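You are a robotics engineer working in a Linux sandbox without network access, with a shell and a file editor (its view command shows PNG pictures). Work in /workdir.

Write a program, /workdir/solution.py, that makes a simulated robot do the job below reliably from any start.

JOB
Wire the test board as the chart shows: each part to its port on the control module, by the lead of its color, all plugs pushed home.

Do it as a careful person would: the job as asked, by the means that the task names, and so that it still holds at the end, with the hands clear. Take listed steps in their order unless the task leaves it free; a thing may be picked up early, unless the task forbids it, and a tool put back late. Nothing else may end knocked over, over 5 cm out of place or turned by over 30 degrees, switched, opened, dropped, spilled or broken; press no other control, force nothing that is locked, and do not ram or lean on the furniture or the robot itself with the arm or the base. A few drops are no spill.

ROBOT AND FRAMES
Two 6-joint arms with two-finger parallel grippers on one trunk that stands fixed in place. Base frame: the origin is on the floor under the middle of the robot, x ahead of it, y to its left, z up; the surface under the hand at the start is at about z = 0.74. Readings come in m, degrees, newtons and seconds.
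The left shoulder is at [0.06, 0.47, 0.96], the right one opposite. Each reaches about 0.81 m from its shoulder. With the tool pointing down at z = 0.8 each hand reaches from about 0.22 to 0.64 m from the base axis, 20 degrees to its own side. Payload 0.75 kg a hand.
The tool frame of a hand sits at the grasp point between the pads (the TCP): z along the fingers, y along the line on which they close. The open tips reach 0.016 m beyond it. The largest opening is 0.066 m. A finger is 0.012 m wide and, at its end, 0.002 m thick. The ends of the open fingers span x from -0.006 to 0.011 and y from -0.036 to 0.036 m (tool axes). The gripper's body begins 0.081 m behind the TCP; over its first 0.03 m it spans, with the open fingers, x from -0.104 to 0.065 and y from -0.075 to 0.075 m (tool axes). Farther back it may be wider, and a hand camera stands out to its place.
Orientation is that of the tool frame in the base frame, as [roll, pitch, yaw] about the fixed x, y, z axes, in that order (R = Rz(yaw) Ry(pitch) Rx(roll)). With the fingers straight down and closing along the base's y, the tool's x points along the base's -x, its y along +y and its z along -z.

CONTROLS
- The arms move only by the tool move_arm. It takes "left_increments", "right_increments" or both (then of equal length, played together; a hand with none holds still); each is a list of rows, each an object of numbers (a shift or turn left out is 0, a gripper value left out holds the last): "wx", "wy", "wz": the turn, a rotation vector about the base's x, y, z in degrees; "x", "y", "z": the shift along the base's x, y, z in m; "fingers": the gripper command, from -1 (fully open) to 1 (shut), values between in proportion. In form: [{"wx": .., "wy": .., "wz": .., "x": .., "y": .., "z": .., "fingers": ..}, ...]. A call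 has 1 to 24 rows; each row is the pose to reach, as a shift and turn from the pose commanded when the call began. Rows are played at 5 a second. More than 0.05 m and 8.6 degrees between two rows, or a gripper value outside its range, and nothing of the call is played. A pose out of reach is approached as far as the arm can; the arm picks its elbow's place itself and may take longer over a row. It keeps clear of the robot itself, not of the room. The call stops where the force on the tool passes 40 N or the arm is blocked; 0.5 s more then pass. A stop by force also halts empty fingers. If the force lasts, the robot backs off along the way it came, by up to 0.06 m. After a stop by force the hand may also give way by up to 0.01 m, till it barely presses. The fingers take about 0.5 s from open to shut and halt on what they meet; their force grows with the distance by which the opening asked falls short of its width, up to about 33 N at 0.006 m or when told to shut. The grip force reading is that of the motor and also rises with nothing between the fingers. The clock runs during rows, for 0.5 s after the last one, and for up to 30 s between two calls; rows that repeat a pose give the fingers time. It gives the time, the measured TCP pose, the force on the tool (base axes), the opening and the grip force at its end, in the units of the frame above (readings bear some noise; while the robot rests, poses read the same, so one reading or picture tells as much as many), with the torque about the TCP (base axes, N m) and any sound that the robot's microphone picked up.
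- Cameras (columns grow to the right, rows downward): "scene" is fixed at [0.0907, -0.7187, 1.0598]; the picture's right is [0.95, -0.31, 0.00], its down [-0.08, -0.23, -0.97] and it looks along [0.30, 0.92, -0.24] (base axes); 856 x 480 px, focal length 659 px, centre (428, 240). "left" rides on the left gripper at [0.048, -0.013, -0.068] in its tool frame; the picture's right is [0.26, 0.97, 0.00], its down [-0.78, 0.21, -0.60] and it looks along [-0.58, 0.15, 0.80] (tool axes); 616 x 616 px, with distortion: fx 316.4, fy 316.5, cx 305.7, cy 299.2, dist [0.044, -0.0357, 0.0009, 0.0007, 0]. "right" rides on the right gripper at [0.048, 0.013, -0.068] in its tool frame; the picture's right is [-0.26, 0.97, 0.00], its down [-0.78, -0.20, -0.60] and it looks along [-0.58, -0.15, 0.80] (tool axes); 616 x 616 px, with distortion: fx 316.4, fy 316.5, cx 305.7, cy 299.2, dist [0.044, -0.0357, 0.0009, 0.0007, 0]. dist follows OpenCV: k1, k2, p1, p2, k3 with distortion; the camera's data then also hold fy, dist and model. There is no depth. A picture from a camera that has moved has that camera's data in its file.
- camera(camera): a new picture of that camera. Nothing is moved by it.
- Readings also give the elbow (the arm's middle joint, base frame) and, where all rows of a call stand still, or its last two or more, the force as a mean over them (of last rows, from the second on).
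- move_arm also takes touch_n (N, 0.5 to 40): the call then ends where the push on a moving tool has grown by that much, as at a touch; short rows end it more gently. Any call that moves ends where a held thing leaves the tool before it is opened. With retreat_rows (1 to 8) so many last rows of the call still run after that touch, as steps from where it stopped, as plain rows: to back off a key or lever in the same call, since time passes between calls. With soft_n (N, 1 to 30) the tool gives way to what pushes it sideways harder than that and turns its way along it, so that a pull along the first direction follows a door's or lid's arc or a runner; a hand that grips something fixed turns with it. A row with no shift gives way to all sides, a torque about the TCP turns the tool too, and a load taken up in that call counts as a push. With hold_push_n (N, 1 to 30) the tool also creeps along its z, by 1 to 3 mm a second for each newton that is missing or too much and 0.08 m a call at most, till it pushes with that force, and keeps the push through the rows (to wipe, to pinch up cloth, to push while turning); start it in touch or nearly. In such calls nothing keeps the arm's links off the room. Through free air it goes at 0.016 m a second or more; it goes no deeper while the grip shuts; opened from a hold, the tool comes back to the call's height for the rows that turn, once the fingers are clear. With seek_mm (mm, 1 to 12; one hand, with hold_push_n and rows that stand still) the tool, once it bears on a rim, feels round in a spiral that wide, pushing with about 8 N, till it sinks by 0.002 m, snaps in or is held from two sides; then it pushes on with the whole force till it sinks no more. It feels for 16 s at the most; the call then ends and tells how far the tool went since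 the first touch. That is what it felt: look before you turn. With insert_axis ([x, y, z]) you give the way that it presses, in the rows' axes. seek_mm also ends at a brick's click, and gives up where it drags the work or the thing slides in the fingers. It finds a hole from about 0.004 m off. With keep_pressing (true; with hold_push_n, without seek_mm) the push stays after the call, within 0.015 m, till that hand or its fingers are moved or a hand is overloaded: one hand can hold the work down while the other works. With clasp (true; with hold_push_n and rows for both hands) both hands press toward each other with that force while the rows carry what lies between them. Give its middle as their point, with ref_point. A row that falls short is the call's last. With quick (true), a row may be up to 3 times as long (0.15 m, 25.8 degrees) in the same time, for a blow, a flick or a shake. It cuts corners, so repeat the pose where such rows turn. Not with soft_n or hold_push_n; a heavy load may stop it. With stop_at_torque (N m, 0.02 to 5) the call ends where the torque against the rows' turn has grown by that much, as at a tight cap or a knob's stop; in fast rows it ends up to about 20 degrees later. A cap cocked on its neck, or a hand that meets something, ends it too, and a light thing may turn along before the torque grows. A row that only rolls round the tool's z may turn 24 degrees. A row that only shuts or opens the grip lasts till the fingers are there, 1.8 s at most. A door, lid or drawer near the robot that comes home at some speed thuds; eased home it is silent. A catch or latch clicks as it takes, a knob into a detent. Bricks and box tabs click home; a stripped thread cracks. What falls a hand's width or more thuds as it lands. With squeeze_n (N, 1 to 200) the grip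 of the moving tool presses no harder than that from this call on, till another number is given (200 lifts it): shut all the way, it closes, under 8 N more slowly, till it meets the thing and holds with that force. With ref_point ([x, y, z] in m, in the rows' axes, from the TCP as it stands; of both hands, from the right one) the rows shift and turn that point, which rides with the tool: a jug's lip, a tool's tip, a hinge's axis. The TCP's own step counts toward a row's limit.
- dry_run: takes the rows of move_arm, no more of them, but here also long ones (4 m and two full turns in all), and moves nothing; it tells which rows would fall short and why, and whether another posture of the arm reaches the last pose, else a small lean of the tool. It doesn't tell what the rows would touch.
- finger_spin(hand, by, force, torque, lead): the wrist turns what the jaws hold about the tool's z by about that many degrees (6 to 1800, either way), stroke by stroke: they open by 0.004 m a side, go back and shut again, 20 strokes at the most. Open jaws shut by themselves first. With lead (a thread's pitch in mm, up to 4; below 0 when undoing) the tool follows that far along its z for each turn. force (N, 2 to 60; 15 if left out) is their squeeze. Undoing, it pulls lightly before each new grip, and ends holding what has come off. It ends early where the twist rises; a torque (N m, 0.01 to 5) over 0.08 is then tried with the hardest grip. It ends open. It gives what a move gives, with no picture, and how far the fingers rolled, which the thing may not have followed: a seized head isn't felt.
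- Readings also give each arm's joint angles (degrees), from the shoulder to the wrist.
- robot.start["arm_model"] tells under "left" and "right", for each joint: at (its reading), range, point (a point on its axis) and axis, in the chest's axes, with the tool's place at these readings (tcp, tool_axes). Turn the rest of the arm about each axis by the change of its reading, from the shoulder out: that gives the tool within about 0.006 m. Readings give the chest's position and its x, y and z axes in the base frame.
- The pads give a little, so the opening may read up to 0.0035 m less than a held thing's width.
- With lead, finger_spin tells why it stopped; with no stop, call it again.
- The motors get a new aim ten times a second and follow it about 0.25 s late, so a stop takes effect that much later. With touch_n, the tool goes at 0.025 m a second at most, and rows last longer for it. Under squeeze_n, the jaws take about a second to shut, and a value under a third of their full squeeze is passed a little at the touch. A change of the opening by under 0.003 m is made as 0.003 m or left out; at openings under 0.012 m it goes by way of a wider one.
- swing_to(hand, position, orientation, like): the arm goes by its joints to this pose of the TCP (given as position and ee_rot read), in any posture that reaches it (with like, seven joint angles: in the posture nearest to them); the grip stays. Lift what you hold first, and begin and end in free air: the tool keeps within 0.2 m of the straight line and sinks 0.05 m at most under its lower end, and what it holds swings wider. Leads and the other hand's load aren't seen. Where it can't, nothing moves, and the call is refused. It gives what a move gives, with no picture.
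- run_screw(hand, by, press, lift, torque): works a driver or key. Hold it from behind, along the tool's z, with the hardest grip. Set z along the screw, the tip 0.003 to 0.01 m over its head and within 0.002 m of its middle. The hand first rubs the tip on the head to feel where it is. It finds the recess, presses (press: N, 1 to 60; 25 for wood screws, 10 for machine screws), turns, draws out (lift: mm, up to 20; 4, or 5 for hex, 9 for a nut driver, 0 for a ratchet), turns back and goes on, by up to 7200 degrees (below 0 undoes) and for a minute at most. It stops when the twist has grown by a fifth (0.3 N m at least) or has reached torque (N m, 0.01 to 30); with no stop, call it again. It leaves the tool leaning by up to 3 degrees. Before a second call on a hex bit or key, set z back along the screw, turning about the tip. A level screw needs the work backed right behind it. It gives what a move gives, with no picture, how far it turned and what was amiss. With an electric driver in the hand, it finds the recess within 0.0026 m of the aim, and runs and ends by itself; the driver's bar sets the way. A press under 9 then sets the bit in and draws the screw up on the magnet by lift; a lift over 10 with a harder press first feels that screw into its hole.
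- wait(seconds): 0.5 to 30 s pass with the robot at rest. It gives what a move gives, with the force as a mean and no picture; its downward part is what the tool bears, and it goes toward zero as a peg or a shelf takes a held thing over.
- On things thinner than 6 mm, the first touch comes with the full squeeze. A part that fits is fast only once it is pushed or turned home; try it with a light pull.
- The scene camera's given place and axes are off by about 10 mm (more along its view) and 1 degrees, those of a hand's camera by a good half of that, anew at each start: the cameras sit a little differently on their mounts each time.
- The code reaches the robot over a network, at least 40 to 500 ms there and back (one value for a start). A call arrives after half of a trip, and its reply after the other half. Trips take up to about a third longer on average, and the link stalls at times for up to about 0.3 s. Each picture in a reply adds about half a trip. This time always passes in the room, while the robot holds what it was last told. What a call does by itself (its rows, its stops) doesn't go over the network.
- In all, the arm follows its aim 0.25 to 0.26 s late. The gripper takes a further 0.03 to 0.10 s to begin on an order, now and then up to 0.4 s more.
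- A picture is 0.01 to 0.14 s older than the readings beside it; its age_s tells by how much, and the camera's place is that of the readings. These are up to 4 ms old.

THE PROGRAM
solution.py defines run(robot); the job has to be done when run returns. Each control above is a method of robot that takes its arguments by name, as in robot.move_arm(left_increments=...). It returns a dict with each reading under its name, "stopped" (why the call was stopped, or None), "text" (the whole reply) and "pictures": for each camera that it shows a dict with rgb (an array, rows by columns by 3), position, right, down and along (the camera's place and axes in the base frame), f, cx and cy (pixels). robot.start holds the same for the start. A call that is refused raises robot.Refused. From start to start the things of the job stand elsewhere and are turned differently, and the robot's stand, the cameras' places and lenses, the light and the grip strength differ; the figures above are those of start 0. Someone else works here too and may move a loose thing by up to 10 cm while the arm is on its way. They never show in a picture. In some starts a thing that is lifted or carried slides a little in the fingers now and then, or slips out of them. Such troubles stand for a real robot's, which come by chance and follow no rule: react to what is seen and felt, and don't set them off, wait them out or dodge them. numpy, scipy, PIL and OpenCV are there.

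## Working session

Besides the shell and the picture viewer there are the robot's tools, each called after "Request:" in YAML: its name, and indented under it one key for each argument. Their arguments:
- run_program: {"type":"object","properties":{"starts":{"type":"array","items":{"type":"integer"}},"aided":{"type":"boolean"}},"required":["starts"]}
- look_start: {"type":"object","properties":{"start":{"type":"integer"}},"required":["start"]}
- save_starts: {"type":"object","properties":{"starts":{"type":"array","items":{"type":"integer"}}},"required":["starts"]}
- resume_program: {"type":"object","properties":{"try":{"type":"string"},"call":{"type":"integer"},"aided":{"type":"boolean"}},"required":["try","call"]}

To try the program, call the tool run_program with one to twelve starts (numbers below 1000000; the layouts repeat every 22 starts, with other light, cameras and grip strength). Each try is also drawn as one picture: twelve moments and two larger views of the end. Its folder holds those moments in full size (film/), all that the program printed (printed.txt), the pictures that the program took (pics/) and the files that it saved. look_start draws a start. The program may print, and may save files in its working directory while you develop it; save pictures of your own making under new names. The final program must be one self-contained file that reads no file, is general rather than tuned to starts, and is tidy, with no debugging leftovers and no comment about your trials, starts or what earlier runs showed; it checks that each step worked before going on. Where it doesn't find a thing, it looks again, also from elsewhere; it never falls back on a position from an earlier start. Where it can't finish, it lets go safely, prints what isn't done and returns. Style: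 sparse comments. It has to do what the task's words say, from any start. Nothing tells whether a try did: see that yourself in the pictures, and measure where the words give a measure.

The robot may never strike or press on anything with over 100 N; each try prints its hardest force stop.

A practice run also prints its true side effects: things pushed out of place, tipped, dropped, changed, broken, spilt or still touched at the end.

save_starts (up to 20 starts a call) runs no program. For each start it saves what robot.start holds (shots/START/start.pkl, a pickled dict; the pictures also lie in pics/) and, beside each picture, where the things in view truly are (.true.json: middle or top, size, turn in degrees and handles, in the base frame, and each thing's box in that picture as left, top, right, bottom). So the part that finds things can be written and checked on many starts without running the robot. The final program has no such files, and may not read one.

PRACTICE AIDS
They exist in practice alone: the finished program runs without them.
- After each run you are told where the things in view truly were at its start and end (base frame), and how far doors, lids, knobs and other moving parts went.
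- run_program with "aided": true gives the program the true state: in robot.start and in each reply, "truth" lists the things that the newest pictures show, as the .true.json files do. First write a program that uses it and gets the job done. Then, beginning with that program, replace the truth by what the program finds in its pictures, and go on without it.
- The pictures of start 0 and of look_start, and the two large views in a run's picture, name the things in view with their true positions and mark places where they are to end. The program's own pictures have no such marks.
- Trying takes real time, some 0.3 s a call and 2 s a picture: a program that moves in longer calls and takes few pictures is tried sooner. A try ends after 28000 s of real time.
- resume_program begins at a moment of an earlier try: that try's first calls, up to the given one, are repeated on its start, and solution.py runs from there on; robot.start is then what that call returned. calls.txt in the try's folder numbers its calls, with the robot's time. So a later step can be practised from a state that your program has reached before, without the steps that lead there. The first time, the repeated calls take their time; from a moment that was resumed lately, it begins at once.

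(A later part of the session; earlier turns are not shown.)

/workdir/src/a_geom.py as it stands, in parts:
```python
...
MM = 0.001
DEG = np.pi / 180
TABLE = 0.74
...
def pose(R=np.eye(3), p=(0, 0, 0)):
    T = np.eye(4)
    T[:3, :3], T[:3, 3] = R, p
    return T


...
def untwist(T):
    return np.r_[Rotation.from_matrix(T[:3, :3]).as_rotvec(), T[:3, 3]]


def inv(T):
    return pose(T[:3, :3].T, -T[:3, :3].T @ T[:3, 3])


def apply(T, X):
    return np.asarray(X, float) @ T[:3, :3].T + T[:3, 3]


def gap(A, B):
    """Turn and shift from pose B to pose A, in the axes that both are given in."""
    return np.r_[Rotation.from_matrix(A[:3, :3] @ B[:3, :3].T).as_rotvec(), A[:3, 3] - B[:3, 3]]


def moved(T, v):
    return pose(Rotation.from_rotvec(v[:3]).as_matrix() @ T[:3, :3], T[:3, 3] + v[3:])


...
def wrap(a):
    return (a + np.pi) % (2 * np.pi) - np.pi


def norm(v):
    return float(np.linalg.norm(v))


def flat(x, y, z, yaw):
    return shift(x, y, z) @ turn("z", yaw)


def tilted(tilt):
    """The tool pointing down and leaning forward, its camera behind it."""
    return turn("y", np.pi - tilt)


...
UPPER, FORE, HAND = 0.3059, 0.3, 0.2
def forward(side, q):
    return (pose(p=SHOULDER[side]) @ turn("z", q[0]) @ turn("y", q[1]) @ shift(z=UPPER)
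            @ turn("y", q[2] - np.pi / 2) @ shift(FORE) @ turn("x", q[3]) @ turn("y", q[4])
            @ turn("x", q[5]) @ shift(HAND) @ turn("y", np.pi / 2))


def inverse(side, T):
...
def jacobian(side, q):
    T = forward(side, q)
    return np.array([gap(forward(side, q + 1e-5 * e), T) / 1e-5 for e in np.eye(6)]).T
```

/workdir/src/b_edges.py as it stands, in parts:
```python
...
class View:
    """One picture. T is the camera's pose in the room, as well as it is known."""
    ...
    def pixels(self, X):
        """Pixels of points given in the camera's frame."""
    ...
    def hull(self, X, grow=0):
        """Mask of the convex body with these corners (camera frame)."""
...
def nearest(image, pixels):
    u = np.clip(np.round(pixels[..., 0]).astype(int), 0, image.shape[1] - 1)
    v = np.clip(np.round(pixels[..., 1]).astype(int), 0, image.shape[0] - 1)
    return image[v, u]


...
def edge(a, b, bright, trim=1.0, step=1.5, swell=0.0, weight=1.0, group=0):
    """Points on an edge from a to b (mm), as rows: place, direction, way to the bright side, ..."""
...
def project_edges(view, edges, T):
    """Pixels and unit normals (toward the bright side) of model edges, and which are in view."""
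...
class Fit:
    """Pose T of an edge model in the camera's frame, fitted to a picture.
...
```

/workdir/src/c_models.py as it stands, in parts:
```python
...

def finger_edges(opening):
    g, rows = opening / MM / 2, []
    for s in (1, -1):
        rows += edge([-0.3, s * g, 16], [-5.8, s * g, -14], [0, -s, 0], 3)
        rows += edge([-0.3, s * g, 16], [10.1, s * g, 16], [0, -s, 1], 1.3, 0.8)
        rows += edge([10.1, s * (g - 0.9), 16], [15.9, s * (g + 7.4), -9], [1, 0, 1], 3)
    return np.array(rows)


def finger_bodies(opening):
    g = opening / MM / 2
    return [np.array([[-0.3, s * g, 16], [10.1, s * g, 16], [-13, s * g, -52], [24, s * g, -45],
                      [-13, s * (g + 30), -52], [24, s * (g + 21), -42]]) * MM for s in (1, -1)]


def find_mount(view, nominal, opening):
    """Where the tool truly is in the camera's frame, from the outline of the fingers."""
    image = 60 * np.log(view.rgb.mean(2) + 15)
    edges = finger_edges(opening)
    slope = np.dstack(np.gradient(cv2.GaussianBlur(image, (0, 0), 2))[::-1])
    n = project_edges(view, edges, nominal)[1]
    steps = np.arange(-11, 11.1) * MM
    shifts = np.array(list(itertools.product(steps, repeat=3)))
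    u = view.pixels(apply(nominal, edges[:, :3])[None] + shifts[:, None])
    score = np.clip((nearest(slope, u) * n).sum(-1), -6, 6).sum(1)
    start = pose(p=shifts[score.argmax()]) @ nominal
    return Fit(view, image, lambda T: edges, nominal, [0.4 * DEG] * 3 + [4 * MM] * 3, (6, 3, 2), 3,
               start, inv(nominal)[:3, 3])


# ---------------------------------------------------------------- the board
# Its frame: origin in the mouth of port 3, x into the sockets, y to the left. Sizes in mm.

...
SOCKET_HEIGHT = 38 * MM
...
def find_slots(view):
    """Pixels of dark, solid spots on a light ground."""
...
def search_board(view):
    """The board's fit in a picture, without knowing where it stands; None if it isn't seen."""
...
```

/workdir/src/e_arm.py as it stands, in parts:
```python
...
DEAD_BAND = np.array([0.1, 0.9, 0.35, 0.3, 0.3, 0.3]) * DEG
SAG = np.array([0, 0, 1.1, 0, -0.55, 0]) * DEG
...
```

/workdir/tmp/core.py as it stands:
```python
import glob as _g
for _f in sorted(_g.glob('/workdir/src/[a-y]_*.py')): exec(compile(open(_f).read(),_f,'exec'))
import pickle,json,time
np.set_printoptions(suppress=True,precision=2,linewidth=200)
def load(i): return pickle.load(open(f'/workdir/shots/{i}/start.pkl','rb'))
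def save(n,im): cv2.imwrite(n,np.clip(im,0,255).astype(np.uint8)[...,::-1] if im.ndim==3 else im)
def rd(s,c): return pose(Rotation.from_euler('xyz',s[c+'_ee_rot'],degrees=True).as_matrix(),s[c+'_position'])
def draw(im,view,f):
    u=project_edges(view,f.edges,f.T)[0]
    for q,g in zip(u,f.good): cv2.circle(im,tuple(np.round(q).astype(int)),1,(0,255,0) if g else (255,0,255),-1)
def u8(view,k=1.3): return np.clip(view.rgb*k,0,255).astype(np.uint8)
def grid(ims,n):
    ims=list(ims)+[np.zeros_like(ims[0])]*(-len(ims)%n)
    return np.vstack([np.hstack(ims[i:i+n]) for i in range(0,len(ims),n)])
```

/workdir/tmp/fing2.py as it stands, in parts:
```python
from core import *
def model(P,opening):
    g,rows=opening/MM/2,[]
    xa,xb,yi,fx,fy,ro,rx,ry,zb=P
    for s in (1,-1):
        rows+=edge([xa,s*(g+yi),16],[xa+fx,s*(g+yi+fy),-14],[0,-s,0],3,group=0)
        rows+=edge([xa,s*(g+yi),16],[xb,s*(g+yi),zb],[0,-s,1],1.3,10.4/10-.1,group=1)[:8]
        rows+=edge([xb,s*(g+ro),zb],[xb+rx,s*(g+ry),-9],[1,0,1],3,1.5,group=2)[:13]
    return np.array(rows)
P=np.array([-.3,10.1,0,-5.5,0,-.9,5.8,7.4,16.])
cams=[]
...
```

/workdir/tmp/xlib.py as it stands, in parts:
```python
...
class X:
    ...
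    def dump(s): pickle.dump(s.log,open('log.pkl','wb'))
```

```bash
cd /workdir/tmp; python3 - <<'E'
s=open('fing2.py').read()
a=s.index('def model'); b=s.index('P=np.array')
s=s[:a]+'''def seg(a,b,br,t0,t1,n):
    a,b=np.array(a,float),np.array(b,float); d=(b-a)/norm(b-a)
    return [np.r_[(a+(b-a)*t)*MM,d,br,0,1,0] for t in np.linspace(t0,t1,n)]
def model(P,opening):
    g,rows=opening/MM/2,[]
    xa,xb,yi,fx,fy,ro,rx,ry,zb=P
    for s in (1,-1):
        rows+=seg([xa,s*(g+yi),16],[xa+fx,s*(g+yi+fy),-14],[0,-s,0],.1,.9,14)
        rows+=seg([xa,s*(g+yi),16],[xb,s*(g+yi),zb],[0,-s,1],.15,.85,8)
        rows+=seg([xb,s*(g+ro),zb],[xb+rx,s*(g+ry),-9],[1,0,1],.1,.9,13)
    return np.array(rows)
'''+s[b:]
open('fing2.py','w').write(s)
E
python3 fing2.py
```

```text
6 [-0.31  9.65  0.14 -9.57  2.25  1.17  5.27 11.26 15.97] 0.14712573327775294 0.9577400091869546
5 [ -0.31   9.52   0.16 -10.41   2.74   1.81   5.16  12.04  15.96] 0.12659987756879543 0.9725400457665904
4 [ -0.31   9.52   0.15 -10.44   2.76   1.83   5.15  12.09  15.96] 0.12403246614462082 0.9738051470588235
3 [ -0.31   9.52   0.15 -10.44   2.75   1.83   5.16  12.08  15.96] 0.12366397926874192 0.9815327793167128
2 [ -0.31   9.52   0.15 -10.44   2.75   1.83   5.16  12.09  15.97] 0.1222667297158963 0.9869948908499768
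2 [ -0.31   9.52   0.15 -10.44   2.75   1.83   5.16  12.08  15.97] 0.12230288514909222 0.9865366759517178
[-0.06 -0.53 -0.11  2.33 -3.27 -3.93] [-0.03  0.23  0.35  0.73 -3.17 -4.3 ]
[ 0.1  -0.26 -0.48  4.16 -1.66  1.51] [ 0.01 -0.08 -0.65  3.9  -1.83  0.89]
[-0.09 -0.07  0.11  1.06 -2.41  4.21] [-0.09  0.14  0.46  0.55 -2.51  3.7 ]
[  0.29   0.79  -0.29   0.59   4.57 -10.27] [ -0.02   0.08  -0.55   2.05   3.9  -10.68]
[-0.12 -0.06  0.23  5.88  0.09 11.35] [-0.14  0.04  0.36  4.95  0.25  9.05]
[-0.11  0.39 -0.04 -2.06  0.73 -5.52] [-0.12 -0.16 -0.44 -0.89  0.55 -5.83]
[ 0.4  -0.14  0.49 -1.7   0.49 13.19] [-0.02  0.11  0.76 -2.26 -0.46 12.39]
[-0.25  0.01 -0.48 -2.41 -1.58  3.  ] [-0.15 -0.04 -0.84 -2.16 -1.55  2.58]
0 0.0661 [-0.1 -0.1 -0.1 -0.  -0.   0.   0.   0.   0.  -0.   0.  -0.  -0.4 -0.5  0.3  0.3  0.2  0.4  0.3  0.3  0.3  0.3  0.3  0.1 -0.   0.   0.1  0.1 -0.  -0.1 -0.   0.  -0.1 -0.2 -0.1 -0.  -0.1 -0.2 -0.1
 -0.2 -0.1 -0.2 -0.3 -0.2 -0.1 -0.2 -0.1 -0.2 -0.2  0.2  0.3 -0.  -0.1  0.4  0.3  0.3  0.3 -0.1 -0.1 -0.2 -0.3  0.1 -0.2 -0.2  0.  -0.  -0.1 -0.9 -0.5  0. ]
0 0.0661 [-1.6  0.  -0.5 -0.4 -0.4 -0.5 -0.5 -0.3 -0.3 -0.3 -0.1 -0.1  0.1 -0.1  0.  -0.  -0.2 -0.1 -0.1 -0.1 -0.1 -0.1  0.   0.   0.   0.   0.   0.   0.   0.   0.  -0.2 -0.2 -0.3 -0.1 -0.   0.  -0.  -0.
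  0.   0.5  0.1 -0.  -0.   0.1 -0.   0.1 -0.1 -1.6  0.   0.  -0.  -0.5 -0.   0.8  0.6  0.4 -0.2 -0.4 -0.   0.   0.   0.  -0.1  0.1  0.1  0.   0.2  0.2  0. ]
0 0.0661 [-0.3 -0.1 -0.1 -0.  -0.   0.   0.   0.  -0.  -0.   0.   0.1  0.1  0.1  0.1  0.1  0.   0.   0.   0.1  0.2  0.2  0.2  0.  -0.  -0.   0.   0.1 -0.  -0.1 -0.   0.  -0.1 -0.2 -0.1 -0.  -0.1 -0.1 -0.1
 -0.2 -0.1 -0.2 -0.2 -0.3 -0.3 -0.3 -0.  -0.3 -0.2  0.1  0.   0.2  0.4  0.2  0.4  0.4  0.3 -0.  -0.1 -0.2 -0.3  0.1 -0.  -1.1  0.   0.  -0.1  0.   0.   0.1]
0 0.0329 [-0.4 -0.3 -0.3 -0.2 -0.   0.   0.1  0.1  0.2  0.2  0.3  0.3  0.3  0.4 -0.   0.1 -0.  -0.   0.1  0.   0.1  0.1  0.2  0.3  0.2  0.   0.2  0.1 -0.   0.1  0.  -0.3 -0.  -0.1 -0.1 -0.  -0.  -0.  -0.1
 -0.  -0.5 -1.3  0.2  0.1  0.1  0.   0.1 -1.   0.2  0.   0.  -0.  -0.1 -0.  -0.   0.1  0.1  0.2 -0.1  0.1 -0.1  0.  -0.1 -0.1 -0.2 -0.1 -0.  -0.1 -0.1 -0. ]
1 0.0329 [ 0.1  0.2  0.2  0.3  0.3  0.1  0.3  0.3  0.5  0.4  0.5  0.4  0.6  0.6 -0.4 -0.   0.2  0.2  0.3  0.1  0.4  0.4  0.1  0.   0.1  0.  -0.1 -0.2 -0.1 -0.1 -0.3 -0.3 -0.3 -0.3 -1.7  0.2  0.1  0.2  0.2
  0.2  0.3  0.1  0.3 -1.9 -1.2  0.1  0.3  0.2  0.3  0.2  0.2  0.2  0.1  0.1  0.2  0.1  0.1  0.5  0.3  0.2  0.3 -0.1  0.3  0.2  0.3  0.3  0.3  0.3  0.2  0.1]
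2 0.0329 [-0.2  0.1 -0.1  0.2  0.1  0.2  0.2  0.2  0.3  0.3  0.3  0.4  0.3  0.4 -0.5 -0.2 -0.2 -0.1 -0.2 -0.4 -0.4 -0.4  0.1  0.2  0.   0.4  0.1 -0.2  0.  -0.1  0.1  0.1 -0.  -0.1  0.5  0.1 -0.  -0.   0.1
 -1.3  0.6  0.3  0.3  0.2  0.2  0.3 -1.2  0.5  0.5  0.   0.  -1.3  0.2  0.1  0.2  0.1  0.3  0.4  0.4  0.3  0.3  0.3  0.3  0.2  0.2  0.2  0.   0.   0.1  0. ]
3 0.0329 [-0.2 -0.2 -0.1 -0.2 -0.2 -0.1 -0.  -0.1 -0.1 -0.3 -0.1 -0.  -0.1 -0.2 -0.1 -0.1 -0.  -0.1 -0.1  0.   0.1  0.2  0.1  0.2  0.2  0.2  0.2  0.2  0.1  0.2 -0.  -0.  -0.1 -0.  -0.  -0.2  0.   0.   0.
  0.1  0.1  0.1 -0.1 -0.  -0.1 -0.1  0.   0.   0.1  0.1 -0.2 -1.  -1.8  0.   0.1 -0.2 -0.   0.3  0.3  0.4  0.2  0.1  0.2  0.2  0.   0.1  0.2  0.1  0.1  0.2]
```

```bash
cd /workdir; python3 - <<'E'
s=open('src/c_models.py').read()
a=s.index('def finger_edges'); b=s.index('# ---------------------------------------------------------------- the board')
s=s[:a]+'''def finger_edges(opening):
    g, rows = opening / MM / 2, []
    for s in (1, -1):
        rows += edge([-0.3, s * (g + 0.15), 16], [-10.75, s * (g + 2.9), -14], [0, -s, 0], 3)
        rows += edge([-0.3, s * (g + 0.15), 16], [9.5, s * (g + 0.15), 16], [0, -s, 1], 1.4, 0.8)
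        rows += edge([9.5, s * (g + 1.8), 16], [14.7, s * (g + 12.1), -9], [1, 0, 1], 3)
    return np.array(rows)


def finger_bodies(opening):
    g = opening / MM / 2
    return [np.array([[-0.3, s * g, 16], [9.5, s * g, 16], [9.5, s * (g + 2), 16], [-22, s * (g + 5.5), -46],
                      [22, s * (g + 4), -42], [-22, s * (g + 30), -46], [21.5, s * (g + 26), -42]]) * MM
            for s in (1, -1)]


def find_mount(view, nominal, opening):
    """Where the tool truly is in the camera's frame, from the outline of the fingers."""
    image = 60 * np.log(view.rgb.mean(2) + 15)
    edges = finger_edges(opening)
    slope = np.dstack(np.gradient(cv2.GaussianBlur(image, (0, 0), 2))[::-1])
    n = project_edges(view, edges, nominal)[1]
    across, along = np.arange(-11, 11.1) * MM, np.arange(-24, 24.1, 2) * MM
    shifts = np.array(list(itertools.product(across, across, along)))
    u = view.pixels(apply(nominal, edges[:, :3])[None] + shifts[:, None])
    score = np.clip((nearest(slope, u) * n).sum(-1), -6, 6).sum(1)
    start = pose(p=shifts[score.argmax()]) @ nominal
    return Fit(view, image, lambda T: edges, nominal, [0.4 * DEG] * 3 + [6 * MM] * 3, (6, 3, 2), 3,
               start, inv(nominal)[:3, 3])


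'''+s[b:]
open('src/c_models.py','w').write(s)
E
cd tmp; cat > cal1.py <<'E'
from core import *
out={}
for st in (0,3,5,8):
    L=pickle.load(open(f'/workdir/runs/008_start{st}/log.pkl','rb')); M={}; N={}; obs=[]; ims=[]
    S=load(st)
    for c in ('left','right'):
        v=View(S['pictures'][c]); N[c]=inv(v.T)@rd(S,c); f=find_mount(v,N[c],S[c+'_opening']); M[c]=f.T; print(c,'start',round(f.share,2),untwist(f.T@inv(N[c]))*[57.3,57.3,57.3,1e3,1e3,1e3])
    for i,(c,p,m,truth,slack) in enumerate(L):
        v=View(p); nom=N[c]
        if i in (0,12,13,24):
            f=find_mount(v,nom,m[c+'_opening']); print(c,round(f.share,2),untwist(f.T@inv(N[c]))*[57.3,57.3,57.3,1e3,1e3,1e3])
        for b in finger_bodies(m[c+'_opening']): v.blocked|=v.hull(apply(M[c],b),4)
        f=search_board(v)
        if i in (1,12): im=u8(v); im[...,2][v.blocked>0]+=60; ims.append(im)
        if f is None: continue
        obs.append((c,inverse(c,v.T@nom),f.T,f.info,i,slack))
    out[st]=(M,obs)
    if st==5: save('z.png',grid(ims,2))
pickle.dump(out,open('cal.pkl','wb'))
E
python3 cal1.py
cat > cal2.py <<'E'
from core import *
out=pickle.load(open('cal.pkl','rb'))
for st,(M,obs) in out.items():
    def res(x,raw=False):
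        B=flat(x[12],x[13],TABLE+SOCKET_HEIGHT+x[15],x[14]); r=[]
        for c,q,T,info,i,sl in obs:
            d=x[:6] if c=='left' else x[6:12]
            true=B@inv(T)@M[c]
            r.append(wrap(inverse(c,true)-q-d)/DEG if raw==2 else gap(true,forward(c,q+d))/np.r_[[DEG]*3,[MM]*3])
        if raw: return np.array(r)
        return np.r_[(np.array(r)/[.5,.5,.5,2,2,2]).ravel(),x[:12]/(3*DEG),x[15]/(3*MM)]
    x=least_squares(res,np.r_[np.zeros(12),.5,.1,0,0],loss='soft_l1').x
    print(st,'L',x[:6]/DEG,'R',x[6:12]/DEG,x[12:14]*1e3,x[14]/DEG,x[15]*1e3)
    for o,r,r2 in zip(obs,res(x,1),res(x,2)): print('  ',o[0][0],o[4],np.round(o[1]/DEG),np.round(r,1),np.round(r2,1),o[5])
E
python3 cal2.py
```

```text
left start 0.85 [ 0.07 -0.27 -0.12  2.27 -3.18 -3.64]
right start 1.0 [ 0.16 -0.01 -0.46  3.9  -1.76  1.45]
left 1.0 [ 0.   -0.21 -0.03  2.19 -3.27 -3.65]
left 0.99 [-0.07 -0.22 -0.12  2.19 -3.35 -3.71]
right 1.0 [ 0.13 -0.04 -0.46  3.96 -1.82  1.45]
right 0.96 [-0.05 -0.06 -0.51  4.06 -1.94  0.97]
left start 0.98 [-0.05  0.06  0.12  1.51 -2.23  4.12]
right start 0.95 [  0.07   0.24  -0.25   1.66   3.97 -10.06]
left 1.0 [-0.04  0.04  0.13  1.48 -2.15  3.94]
left 0.93 [-0.12 -0.   -0.01  1.51 -2.17  3.74]
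right 0.99 [ 0.07  0.33 -0.25  1.49  3.95 -9.98]
right 0.96 [ 0.    0.25 -0.18  1.51  3.9  -9.89]
left start 1.0 [-0.06 -0.04  0.25  5.55  0.19 11.71]
right start 0.99 [ 0.03  0.24 -0.11 -1.87  0.76 -5.28]
left 1.0 [-0.11 -0.04  0.25  5.53  0.12 11.64]
left 0.94 [-0.09  0.05  0.11  5.3   0.33 11.01]
right 1.0 [-0.03  0.16 -0.11 -1.7   0.67 -5.35]
right 0.98 [-0.15  0.03 -0.12 -1.56  0.55 -5.26]
left start 0.98 [ 0.18 -0.01  0.46 -1.78  0.4  12.95]
right start 1.0 [-0.15  0.04 -0.43 -2.93 -1.61  2.87]
left 1.0 [ 0.17 -0.05  0.44 -1.71  0.35 13.04]
left 0.98 [ 0.    0.01  0.38 -1.8   0.14 13.13]
right 1.0 [-0.14  0.04 -0.47 -2.96 -1.64  2.93]
right 0.99 [-0.19  0.01 -0.37 -2.86 -1.59  2.72]
0 L [ 0.28  0.03  0.77 -1.29  2.46 -4.25] R [ 0.68 -0.66  1.34  2.93 -1.6   3.31] [484.66 125.24] 0.4570550730355307 -4.506986044550757
   l 1 [ -57.   31.   97.   62.   43. -101.] [-0.1  0.4 -0.   0.3 -1.   1.3] [ 0.1 -0.1 -0.4 -0.9 -0.   0.9] [-1.  1.  1.  1. -1. -1.]
   l 2 [-56.  44.  77.  34.  48. -77.] [-0.1  0.2  0.  -0.2  0.1  0.2] [ 0.1 -0.1  0.  -0.2 -0.   0.2] [ 1.  1. -1. -1.  1.  1.]
   l 3 [-57.  51.  68.  34.  49. -77.] [-0.4  0.6 -0.1  0.   0.3  0.7] [ 0.3 -0.2  0.1 -1.  -0.2  0.9] [-1.  1. -1.  1.  1. -1.]
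   l 4 [-47.  36.  90.  22.  42. -62.] [ 0.1  0.3 -0.1  0.5  0.1 -0.8] [ 0.1  0.2 -0.3 -0.3  0.2  0.4] [ 1. -1.  1. -1. -1.  1.]
   l 7 [-29.  13. 115.  -8.  32.  18.] [ 0.4  0.1 -0.2  0.6  1.1  0.1] [ 0.1  0.1 -0.2  0.6  0.4 -0.2] [-1. -1.  1. -1. -1.  1.]
   l 8 [-43.  23. 109. -24.  21.  37.] [ 0.   0.  -0.  -0.6 -1.7  1.1] [-0.3 -0.  -0.2  0.6  0.2 -0.8] [-1.  1. -1. -1. -1.  1.]
   l 9 [ -55.   57.   45.   11.   81. -102.] [-0.3 -0.6  0.2 -1.7  3.1 -1.7] [-0.1 -1.3  2.7  0.3 -2.  -0.6] [-1.  1. -1.  1.  1. -1.]
   l 10 [ -51.   39.   77.   16.   67. -108.] [-0.   0.1  0.1 -0.3  1.3 -0.7] [ 0.1 -0.1  0.3 -0.1 -0.2  0. ] [ 1. -1.  1.  1. -1. -1.]
   l 11 [-45.  22.  95.  -1.  62. -45.] [ 0.2  0.2 -0.1  1.   0.8 -0.1] [ 0.2  0.2 -0.3 -0.   0.4  0.3] [ 1. -1.  1. -1. -1.  1.]
   l 12 [ -57.   32.   97.   61.   43. -101.] [-0.1  0.2 -0.   0.  -1.1  1.1] [ 0.  -0.1 -0.3 -0.6 -0.   0.6] [-1.  1.  1.  1. -1. -1.]
   r 14 [ 64.  48.  67. -52.  55.  91.] [ 0.1 -0.1  0.  -0.1 -0.   1.2] [-0.  -0.2  0.1 -0.  -0.1  0. ] [ 1. -1.  1. -1. -1.  1.]
   r 15 [ 62.  53.  61. -38.  55.  81.] [ 0.1 -0.1  0.  -0.4 -0.4  0.4] [ 0.  -0.2  0.4 -0.1 -0.3  0.2] [-1.  1. -1.  1.  1. -1.]
   r 16 [ 57.  51.  68. -34.  48.  77.] [ 0.   0.   0.1 -0.9 -0.5 -0.5] [ 0.  -0.1  0.4 -0.  -0.2  0.1] [-1. -1.  1.  1. -1. -1.]
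   r 17 [ 50.  41.  81. -21.  47.  64.] [ 0.4  0.3  0.5 -0.2 -1.6 -0.8] [-0.4 -0.3  0.6  0.7 -0.7 -1.1] [-1. -1.  1.  1. -1. -1.]
   r 19 [ 40.  21. 105.   1.  35.  -1.] [ 0.7  0.5  0.7  1.2 -1.2 -0.4] [-0.9  0.1  0.   2.5  0.  -3.3] [-1. -1.  1.  1. -1. -1.]
   r 20 [ 53.  35.  91.   8.  26. -14.] [ 0.5 -0.2  0.3 -2.3  1.9  0.2] [ 0.3 -0.1  0.4  0.6 -0.7 -0.5] [ 1.  1. -1.  1. -1. -1.]
   r 21 [ 55.  57.  45. -11.  82. 102.] [-0.4  0.1 -0.3  0.5 -2.8 -1.7] [-0.2 -0.   0.4 -0.1  0.1  0.2] [ 1.  1. -1. -1.  1.  1.]
   r 23 [54. 36. 75.  1. 69. 54.] [-0.2  0.4 -0.5  2.8  2.4  0.3] [-0.2  0.8 -1.4  0.2  0.9  0.3] [-1. -1.  1.  1. -1. -1.]
   r 24 [ 64.  48.  67. -52.  55.  92.] [ 0.1 -0.1  0.1 -0.1  0.2  0.9] [ 0.  -0.1  0.1 -0.1 -0.1  0.1] [ 1.  1. -1. -1. -1.  1.]
3 L [-0.68  1.03  0.1   1.23  0.46 -0.35] R [-0.54  0.28  0.53  3.49 -0.46 -0.55] [491.82  21.7 ] 0.35809016165341734 -8.310515901542626
   l 1 [ -57.   31.   96.   62.   43. -102.] [-0.  -0.1 -0.1 -1.3 -0.  -0.3] [-0.2 -0.1  0.3  0.3 -0.1 -0.4] [-1.  1.  1.  1. -1. -1.]
   l 2 [-56.  43.  77.  34.  48. -77.] [-0.   0.1 -0.1  0.3  0.   0.3] [ 0.1 -0.  -0.1 -0.2  0.   0.3] [ 1.  1. -1. -1.  1.  1.]
   l 3 [-57.  51.  69.  34.  48. -78.] [-0.   0.1 -0.1  0.3  0.2  0.2] [ 0.1 -0.   0.  -0.1 -0.   0.2] [-1.  1. -1.  1.  1. -1.]
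   l 7 [-29.  13. 115.  -8.  32.  17.] [0.2 0.4 0.  1.  0.3 0.5] [ 0.1  0.2 -0.6  0.1  0.8 -0. ] [-1. -1.  1. -1. -1.  1.]
   l 8 [-43.  23. 109. -24.  21.  37.] [ 0.1  0.1  0.2  1.1 -1.   0.9] [-0.1  0.1 -0.5  0.9  0.4 -1.1] [-1.  1. -1. -1. -1.  1.]
   l 9 [ -55.   57.   46.   11.   81. -102.] [ 0.1 -0.8  0.2 -1.1  0.1 -1.1] [-0.3 -0.3  0.9  0.7 -0.7 -0.9] [-1.  1. -1.  1.  1. -1.]
   l 10 [ -52.   39.   77.   16.   67. -108.] [ 0.1  0.   0.1 -0.6 -0.1 -0.2] [-0.1  0.  -0.  -0.   0.1 -0.2] [ 1. -1.  1.  1. -1. -1.]
   l 11 [-44.  23.  95.  -1.  62. -44.] [-0.4  0.5 -0.3  1.2  2.3  1.6] [ 0.7 -0.2 -0.  -0.6  0.3  1.3] [ 1. -1.  1. -1. -1.  1.]
   l 12 [ -57.   31.   97.   61.   43. -100.] [ 0.1  0.  -0.1 -1.  -0.1 -0.2] [-0.1 -0.   0.1  0.   0.  -0.1] [-1.  1.  1.  1. -1. -1.]
   r 14 [ 64.  48.  67. -52.  54.  91.] [ 0.3  0.1 -0.1 -0.4  0.2  1. ] [ 0.  -0.2  0.1  0.1 -0.1  0.1] [ 1. -1.  1. -1. -1.  1.]
   r 15 [ 62.  53.  61. -37.  55.  81.] [ 0.1  0.  -0.  -0.5  0.2  0.6] [ 0.  -0.1  0.1  0.  -0.1  0.1] [-1.  1. -1.  1.  1. -1.]
   r 16 [ 57.  51.  68. -34.  48.  78.] [-0.   0.3 -0.  -0.6  0.6  0.1] [ 0.   0.1 -0.3  0.4  0.3 -0.3] [-1. -1.  1.  1. -1. -1.]
   r 17 [ 50.  41.  82. -21.  46.  63.] [-0.1  0.1  0.1  0.1  0.1 -0.7] [-0.   0.2 -0.2  0.1  0.1 -0.3] [-1. -1.  1.  1. -1. -1.]
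   r 19 [ 40.  21. 105.   2.  33.  -2.] [ 0.1 -0.5  0.1  0.8 -0.1 -1. ] [ 0.   0.   0.4 -0.2 -0.9 -0. ] [-1. -1.  1.  1. -1. -1.]
   r 20 [ 53.  34.  91.   8.  26. -13.] [ 0.6 -0.6  0.  -1.5  1.1  1.1] [ 0.3 -0.4  0.7  0.  -1.2  0. ] [ 1.  1. -1.  1. -1. -1.]
   r 21 [ 55.  57.  45. -11.  82. 102.] [-0.3  0.4 -0.1 -0.1 -2.3 -1.8] [-0.2  0.   0.3  0.2  0.1 -0.2] [ 1.  1. -1. -1.  1.  1.]
   r 22 [ 55.  44.  68. -16.  69. 100.] [-0.4  0.6 -0.1  1.2 -1.  -0.7] [-0.3  0.4 -0.7  0.4  0.8 -0.5] [ 1. -1.  1. -1. -1. -1.]
   r 23 [54. 36. 75.  1. 69. 54.] [-0.2  0.1  0.1  1.7 -0.7 -0.1] [-0.2  0.2 -0.4 -0.1  0.4 -0.3] [-1. -1.  1.  1. -1. -1.]
   r 24 [ 64.  48.  67. -51.  55.  91.] [ 0.3  0.3 -0.1 -0.4  0.1  1.1] [-0.  -0.2  0.   0.4 -0.  -0.2] [ 1.  1. -1. -1. -1.  1.]
5 L [ 0.02 -0.35  0.73 -5.29 -2.46 -0.62] R [-0.05 -1.43  2.14  2.15 -1.12  2.96] [494.97 159.07] -0.825693886432532 -3.7121191998615646
   l 2 [-57.  43.  77.  34.  48. -77.] [-0.4  1.  -0.1  1.3  0.   2.7] [ 0.6 -0.2 -0.6 -2.   0.4  2.1] [-1.  1. -1. -1.  1.  1.]
   l 3 [-57.  51.  69.  35.  48. -79.] [-0.5  0.8 -0.2 -0.1  0.5  1.9] [ 0.4 -0.4  0.1 -1.5 -0.2  1.4] [-1.  1. -1.  1.  1. -1.]
   l 4 [-47.  36.  89.  21.  42. -61.] [  0.1   0.1   0.1   0.  -40.5  -0.4] [-3.5  4.9 -8.6  0.1  4.5 -2.8] [ 1. -1.  1. -1. -1.  1.]
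   l 5 [-35.  29.  98.   9.  43. -41.] [ 0.   0.  -0.3  0.   1.5 -1.6] [ 0.2  0.1  0.3 -0.2 -0.3  0.6] [ 1. -1.  1. -1.  1.  1.]
   l 6 [-23.  24. 106.   6.  41. -27.] [ 0.1  0.6 -0.4  0.5  2.5 -1.2] [ 0.5  0.3 -0.4 -0.5  0.7  1.2] [ 1. -1.  1. -1. -1.  1.]
   l 7 [-28.  13. 115.  -8.  32.  18.] [ 0.2  0.6 -0.1  0.9 -0.1  0.9] [ 0.2  0.3 -0.7  0.   1.1  0.1] [-1. -1.  1. -1. -1.  1.]
   l 8 [-43.  23. 109. -24.  21.  37.] [-0.3  0.2  0.1 -1.5 -1.7  2.1] [-0.2 -0.3 -0.  -0.2  0.1 -0.3] [-1.  1. -1. -1. -1.  1.]
   l 9 [ -55.   57.   46.   11.   81. -102.] [-0.5 -0.1  0.1 -0.6  3.1 -0.4] [ 0.2 -1.   2.  -0.2 -1.4  0.1] [-1.  1. -1.  1.  1. -1.]
   l 10 [ -52.   39.   77.   16.   67. -108.] [-0.3 -0.5 -0.2 -1.4  2.3 -1.1] [-0.1 -0.7  1.5  0.4 -1.3 -0.3] [ 1. -1.  1.  1. -1. -1.]
   l 11 [-44.  22.  95.  -1.  62. -44.] [ 0.3 -0.5  0.3  0.6 -1.5 -2.5] [-0.4  0.3  0.   0.7 -0.6 -1. ] [ 1. -1.  1. -1. -1.  1.]
   r 14 [ 64.  48.  66. -52.  55.  91.] [-0.  -0.1  0.1 -1.2  0.6 -0.2] [ 0.2  0.   0.  -0.1  0.1  0.2] [ 1. -1.  1. -1. -1.  1.]
   r 15 [ 62.  53.  60. -38.  56.  81.] [ 0.1 -0.2 -0.  -1.  -1.  -1.5] [ 0.1 -0.2  0.7 -0.4 -0.5  0.6] [-1.  1. -1.  1.  1. -1.]
   r 19 [ 40.  20. 105.   1.  34.  -1.] [-0.5  0.6 -0.1  3.4 -1.1  2.6] [-0.5  0.3 -1.3  0.1  1.8 -0.4] [-1. -1.  1.  1. -1. -1.]
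   r 20 [ 53.  34.  92.   9.  25. -15.] [ 0.1 -0.3  0.1 -0.7  0.4  0.4] [ 0.2 -0.1  0.2 -0.3 -0.3  0.2] [ 1.  1. -1.  1. -1. -1.]
   r 23 [54. 36. 75.  1. 69. 54.] [-0.   0.8 -0.1  6.2 -2.4  1.1] [-1.1  0.5 -1.1  0.7  1.1 -1.1] [-1. -1.  1.  1. -1. -1.]
   r 24 [ 64.  48.  68. -51.  55.  92.] [ 0.2  0.1  0.2 -1.2  0.4 -0.2] [ 0.1 -0.2  0.3  0.  -0.3  0.2] [ 1.  1. -1. -1. -1.  1.]
8 L [-1.15 -0.1   0.38 -2.2  -2.27 -3.55] R [-0.11 -0.82  1.65  0.53  1.   -5.13] [540.59  58.17] -1.2259658845964394 -5.279942598453479
   l 2 [-56.  43.  78.  34.  47. -77.] [-0.1  0.   0.1 -0.5 -0.5  0.3] [-0.1 -0.  -0.  -0.1 -0.  -0.1] [ 1.  1. -1. -1.  1.  1.]
   l 3 [-57.  51.  68.  34.  49. -78.] [-0.2  0.2  0.  -0.5 -0.1  0.8] [ 0.  -0.2  0.1 -0.3 -0.1  0.1] [-1.  1. -1.  1.  1. -1.]
   l 4 [-46.  37.  89.  21.  42. -61.] [-0.  -0.1 -0.1 -0.5  0.2 -0.9] [-0.  -0.   0.3  0.2 -0.3 -0.2] [ 1. -1.  1. -1. -1.  1.]
   l 5 [-35.  29.  99.  10.  43. -41.] [ 0.  -0.  -0.3  0.1  1.5 -1.7] [ 0.2  0.1  0.3 -0.  -0.4  0.5] [ 1. -1.  1. -1.  1.  1.]
   l 7 [-28.  13. 116.  -9.  31.  19.] [-0.1  0.1 -0.1  0.4  0.2 -0.1] [ 0.2  0.1 -0.1 -0.4  0.2  0.5] [-1. -1.  1. -1. -1.  1.]
   l 8 [-43.  23. 109. -24.  21.  37.] [-0.7 -0.  -0.1 -0.5 -0.9  0.4] [ 0.1 -0.1  0.3 -2.8 -0.4  2.7] [-1.  1. -1. -1. -1.  1.]
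   l 9 [ -55.   57.   46.   11.   81. -102.] [0.2 0.5 0.2 0.7 1.6 0.3] [ 0.3  0.2 -0.4 -0.3  0.6  0.2] [-1.  1. -1.  1.  1. -1.]
   l 11 [-45.  23.  95.  -1.  63. -44.] [ 0.  -0.2 -0.   0.9  0.2 -0.4] [ 0.   0.   0.   0.2 -0.2 -0. ] [ 1. -1.  1. -1. -1.  1.]
   l 12 [ -57.   31.   97.   62.   43. -102.] [-0.1  0.1 -0.   0.  -0.6  0.2] [ 0.   0.  -0.1 -0.2 -0.   0.2] [-1.  1.  1.  1. -1. -1.]
   r 13 [ 46.  53.  34.  11. 105.  48.] [-0.6 -0.3 -0.7  1.4 -1.7 -5.9] [-0.1 -0.1  1.2 -0.5 -1.   0.4] [ 1.  1. -1.  1.  1.  1.]
   r 15 [ 62.  53.  60. -38.  55.  81.] [ 0.2  0.3  0.1 -1.3 -0.2  0.5] [-0.  -0.3  0.3  0.4 -0.2 -0.2] [-1.  1. -1.  1.  1. -1.]
   r 17 [ 50.  41.  81. -21.  47.  63.] [-0.3  0.8 -0.3  0.1  0.8 -0. ] [-0.1  0.5 -1.   0.9  1.2 -0.6] [-1. -1.  1.  1. -1. -1.]
   r 19 [ 40.  21. 105.   1.  34.  -1.] [-0.5  0.2  0.2 -0.2  0.7  2.2] [ 0.2 -0.  -0.6 -0.6  1.1  0.5] [-1. -1.  1.  1. -1. -1.]
   r 20 [ 53.  34.  91.   9.  26. -14.] [ 0.1 -0.1  0.4 -1.2  1.1  1.4] [ 0.2 -0.2 -0.   0.1  0.1 -0.2] [ 1.  1. -1.  1. -1. -1.]
   r 21 [ 55.  57.  45. -11.  82. 102.] [ 0.3  0.6  0.   0.6 -4.1 -0.8] [-0.5 -0.7  1.3  0.6 -0.7 -0.6] [ 1.  1. -1. -1.  1.  1.]
   r 22 [ 55.  45.  67. -16.  70. 100.] [ 0.4  0.3  0.3  0.1 -2.4 -0.1] [-0.3 -0.5  0.8  0.4 -0.6 -0.6] [ 1. -1.  1. -1. -1. -1.]
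   r 23 [54. 36. 75.  1. 69. 54.] [-0.1  0.2 -0.1  1.9  0.9  0.4] [-0.2  0.4 -0.7  0.1  0.5 -0.1] [-1. -1.  1.  1. -1. -1.]
   r 24 [ 64.  48.  67. -51.  55.  91.] [ 0.2  0.4  0.2 -1.1  0.8  1.3] [ 0.  -0.2 -0.1  0.6 -0.  -0.5] [ 1.  1. -1. -1. -1.  1.]
```

View /workdir/tmp/z.png

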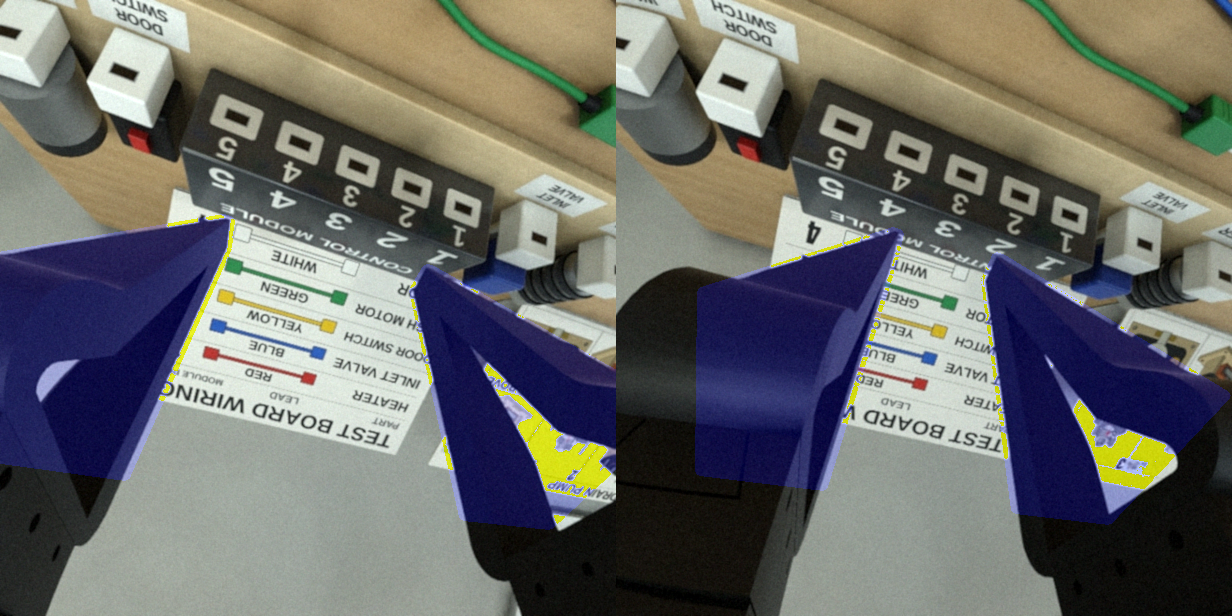

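```bash
cd /workdir/tmp; cat > a.py <<'E'
from core import *
import core
out=pickle.load(open('cal.pkl','rb'))
ims=[]
for st,i in ((5,1),(8,1),(8,16),(5,16),(0,5),(3,4)):
    L=pickle.load(open(f'/workdir/runs/008_start{st}/log.pkl','rb')); c,p,m,truth,slack=L[i]
    v=View(p); print(p['f'],p['fy'],p['cx'],p['cy'],list(p['dist']))
    for b in finger_bodies(m[c+'_opening']): v.blocked|=v.hull(apply(out[st][0][c],b),4)
    im=u8(v); sp=find_slots(v)
    for s in sp: cv2.circle(im,tuple(np.round(s).astype(int)),9,(255,0,0),1)
    fits=[]; F=core.Fit
    class G(F):
        def __init__(s,*a,**k): F.__init__(s,*a,**k); fits.append(s)
    core.Fit=G; search_board(v); core.Fit=F
    print(st,i,len(sp),[(f.count,round(f.share,2)) for f in fits])
    if fits: draw(im,v,max(fits,key=lambda f:f.count))
    ims.append(im[:420])
save('z.png',grid(ims,3))
E
python3 a.py
```

```text
316.4 316.5 305.7 299.2 [np.float64(0.044), np.float64(-0.0357), np.float64(0.0009), np.float64(0.0007), np.float64(0.0)]
5 1 23 [(189, 0.27), (276, 0.43), (204, 0.3), (209, 0.3), (295, 0.54), (238, 0.44), (182, 0.4), (189, 0.27), (224, 0.38), (259, 0.42), (283, 0.41), (291, 0.46)]
316.4 316.5 305.7 299.2 [np.float64(0.044), np.float64(-0.0357), np.float64(0.0009), np.float64(0.0007), np.float64(0.0)]
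8 1 22 [(237, 0.28), (159, 0.25), (339, 0.46), (178, 0.32), (249, 0.31), (191, 0.21), (181, 0.3), (173, 0.2), (225, 0.34), (288, 0.31), (312, 0.4), (300, 0.47)]
316.4 316.5 305.7 299.2 [np.float64(0.044), np.float64(-0.0357), np.float64(0.0009), np.float64(0.0007), np.float64(0.0)]
8 16 8 [(105, 0.27), (101, 0.24), (108, 0.21), (173, 0.22), (125, 0.26), (135, 0.42), (143, 0.58), (133, 0.62), (64, 0.17), (66, 0.16), (50, 0.12), (50, 0.17)]
316.4 316.5 305.7 299.2 [np.float64(0.044), np.float64(-0.0357), np.float64(0.0009), np.float64(0.0007), np.float64(0.0)]
5 16 9 [(59, 0.11), (110, 0.27), (103, 0.21), (120, 0.32), (110, 0.33), (40, 0.21), (41, 0.13), (48, 0.15), (44, 0.1), (53, 0.13), (60, 0.12), (44, 0.1)]
316.4 316.5 305.7 299.2 [np.float64(0.044), np.float64(-0.0357), np.float64(0.0009), np.float64(0.0007), np.float64(0.0)]
0 5 11 [(34, 0.11), (56, 0.13), (66, 0.13), (47, 0.1), (87, 0.16), (58, 0.1), (95, 0.18), (81, 0.15), (60, 0.15), (87, 0.16), (61, 0.13), (60, 0.12)]
316.4 316.5 305.7 299.2 [np.float64(0.044), np.float64(-0.0357), np.float64(0.0009), np.float64(0.0007), np.float64(0.0)]
3 4 8 [(62, 0.2), (84, 0.21), (66, 0.14), (69, 0.18), (55, 0.14), (90, 0.19), (47, 0.13), (65, 0.15), (84, 0.18), (62, 0.18), (67, 0.17), (62, 0.22)]
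```

View /workdir/tmp/z.png

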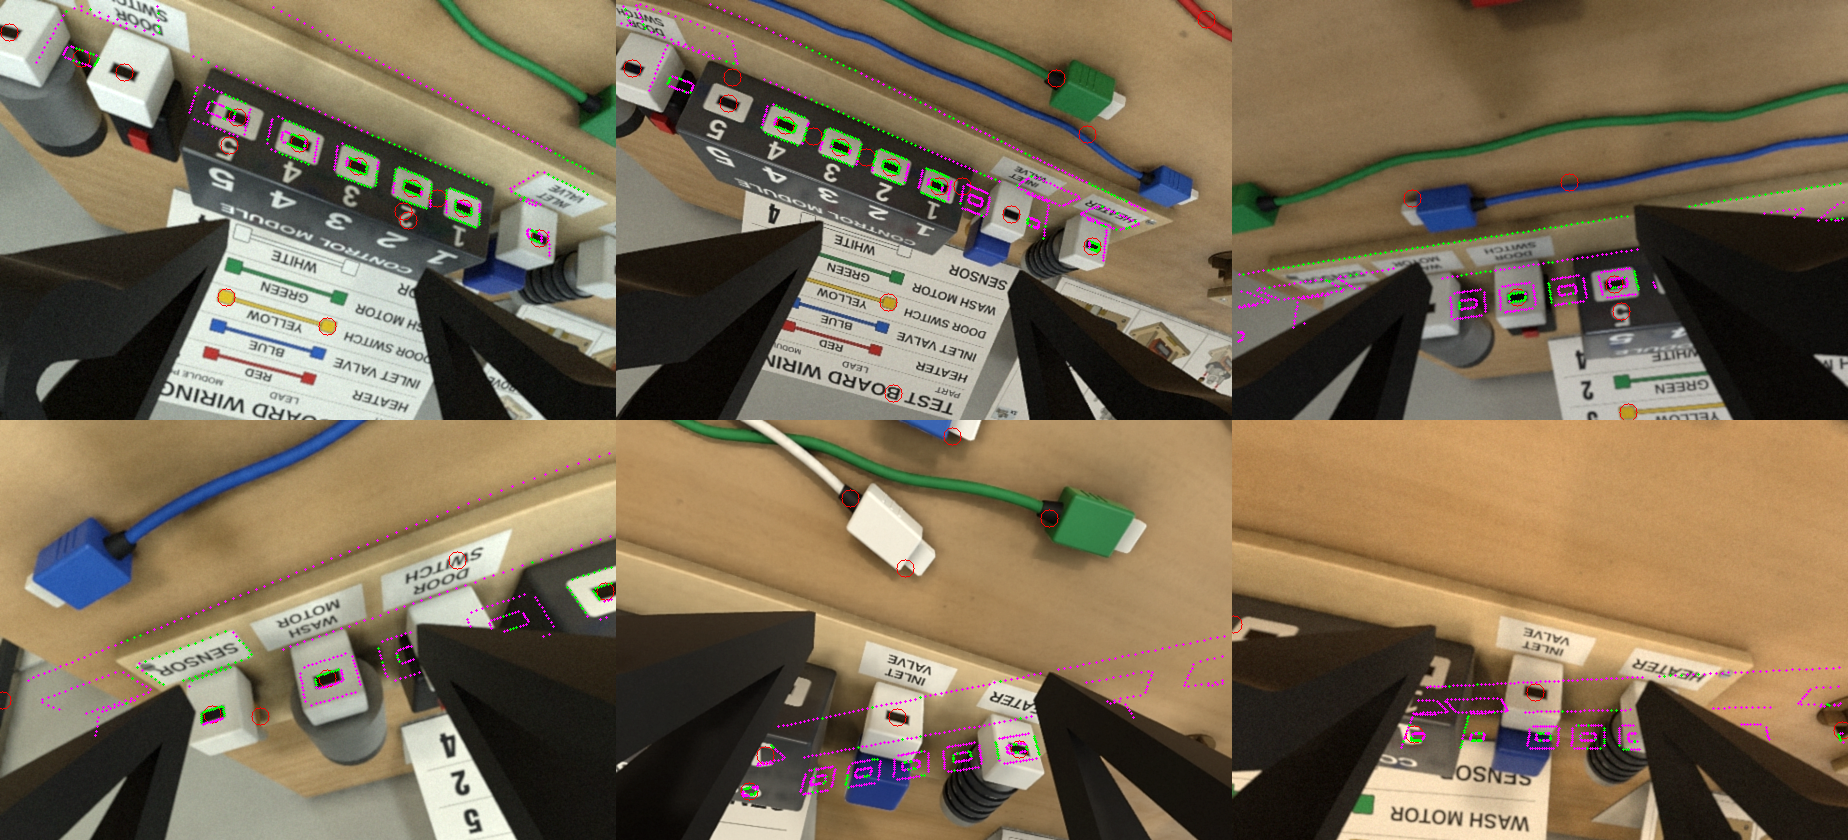

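```bash
cd /workdir/tmp; cat > lag.py <<'E'
from core import *
def P(x,y,z,yaw,tilt): return flat(x,y,z,yaw*DEG)@tilted(tilt*DEG)
V={'left':[(.38,.25,.98,0,-15),(.42,.14,.90,0,45),(.42,.08,.86,0,30),(.43,.05,.83,0,30),(.42,.16,.84,0,20),(.42,.25,.85,0,12),(.42,.33,.85,0,10),(.38,.28,.88,-40,20),(.36,.15,.87,-60,30),(.40,.05,.87,45,10),(.38,.15,.87,50,15),(.33,.2,.9,0,0),(.42,.14,.90,0,45)],
'right':[(.38,-.08,.98,0,-15),(.42,-.02,.90,0,45),(.42,-.01,.86,0,35),(.43,-.05,.83,0,30),(.42,-.12,.84,0,20),(.42,-.2,.85,0,12),(.38,-.2,.88,40,20),(.36,-.05,.87,60,30),(.40,-.05,.87,-45,10),(.38,-.1,.87,-40,15),(.33,-.1,.9,0,0),(.42,-.02,.90,0,45)]}
seqs=[]
for st in (0,3,5,8):
    L=pickle.load(open(f'/workdir/runs/008_start{st}/log.pkl','rb'))
    for c in V:
        E=[l for l in L if l[0]==c]; seq=[]; D=np.eye(4)
        for k,l in enumerate(E):
            q=inverse(c,rd(l[2],c))
            if k:
                A0=forward(c,seq[-1][0]+DEAD_BAND*E[k-1][4]-SAG); A1=forward(c,inverse(c,P(*V[c][k]))+DEAD_BAND*l[4]-SAG); g=gap(A1,A0)
            else: g=np.zeros(6)
            seq.append((q,l[4],g))
        seqs.append((c,seq))
def feats(c,q):
    J=jacobian(c,q); T=forward(c,q); zt=J[5]; zw=np.array([J[5,j]-np.cross(J[:3,j],HAND*T[:3,2])[2] for j in range(6)])
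    return zt,zw
F=[[feats(c,q) for q,_,_ in seq] for c,seq in seqs]
def lags(x):
    out=[]
    for n,(c,seq) in enumerate(seqs):
        A=forward(c,seq[0][0]+x[6*n:6*n+6]*DEG)
        for q,s,g in seq:
            A=moved(A,g); out.append(wrap(inverse(c,A)-q)/DEG)
    return np.array(out)
ZT=np.array([f[0] for ff in F for f in ff]); ZW=np.array([f[1] for ff in F for f in ff]); S=np.array([s for c,seq in seqs for q,s,g in seq])
def res(x,pr=0):
    l=lags(x); r=[]
    for j in range(6):
        A=np.c_[S[:,j],ZT[:,j],ZW[:,j]]; co=np.linalg.solve(A.T@A+np.diag([1e-3,1e-3,1e-3]),A.T@l[:,j]); r.append(l[:,j]-A@co)
        if pr: print(j,co,r[-1].std(), 'raw mean',l[:,j].mean())
    return np.concatenate(r)
x=least_squares(res,np.zeros(48),max_nfev=5).x; res(x,1); print(x.reshape(-1,6))
E
python3 lag.py
```

```text
0 [ 0.11  0.   -0.  ] 0.17943229529336654 raw mean -0.006177304658586617
1 [0.81 0.85 1.51] 0.19610275470139543 raw mean -1.1042782948308756
2 [ 0.44 -0.1   1.58] 0.2852389870321199 raw mean -0.2701257943136893
3 [ 0.17  2.98 -0.  ] 0.17419029481980683 raw mean -0.012203876344934113
4 [ 0.16  3.09 -0.  ] 0.2311092884929408 raw mean -0.10398151330659351
5 [ 0.2  0.  -0. ] 0.24850152097010222 raw mean -0.011842541526999106
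[[-0.04 -0.28 -0.38  0.08  0.2   0.  ]
 [ 0.02 -0.5  -0.91  0.25  0.21  0.32]
 [ 0.04 -0.35  0.66 -0.24 -0.03  0.22]
 [-0.43 -0.64 -0.78  0.44  0.26 -0.21]
 [-0.16 -0.34 -0.8  -0.11  0.23  0.05]
 [-0.15 -0.14 -1.4   0.29  0.54  0.34]
 [ 0.06 -0.37  0.22 -0.22  0.02  0.03]
 [-0.   -0.38 -0.98  0.04  0.45  0.11]]
```

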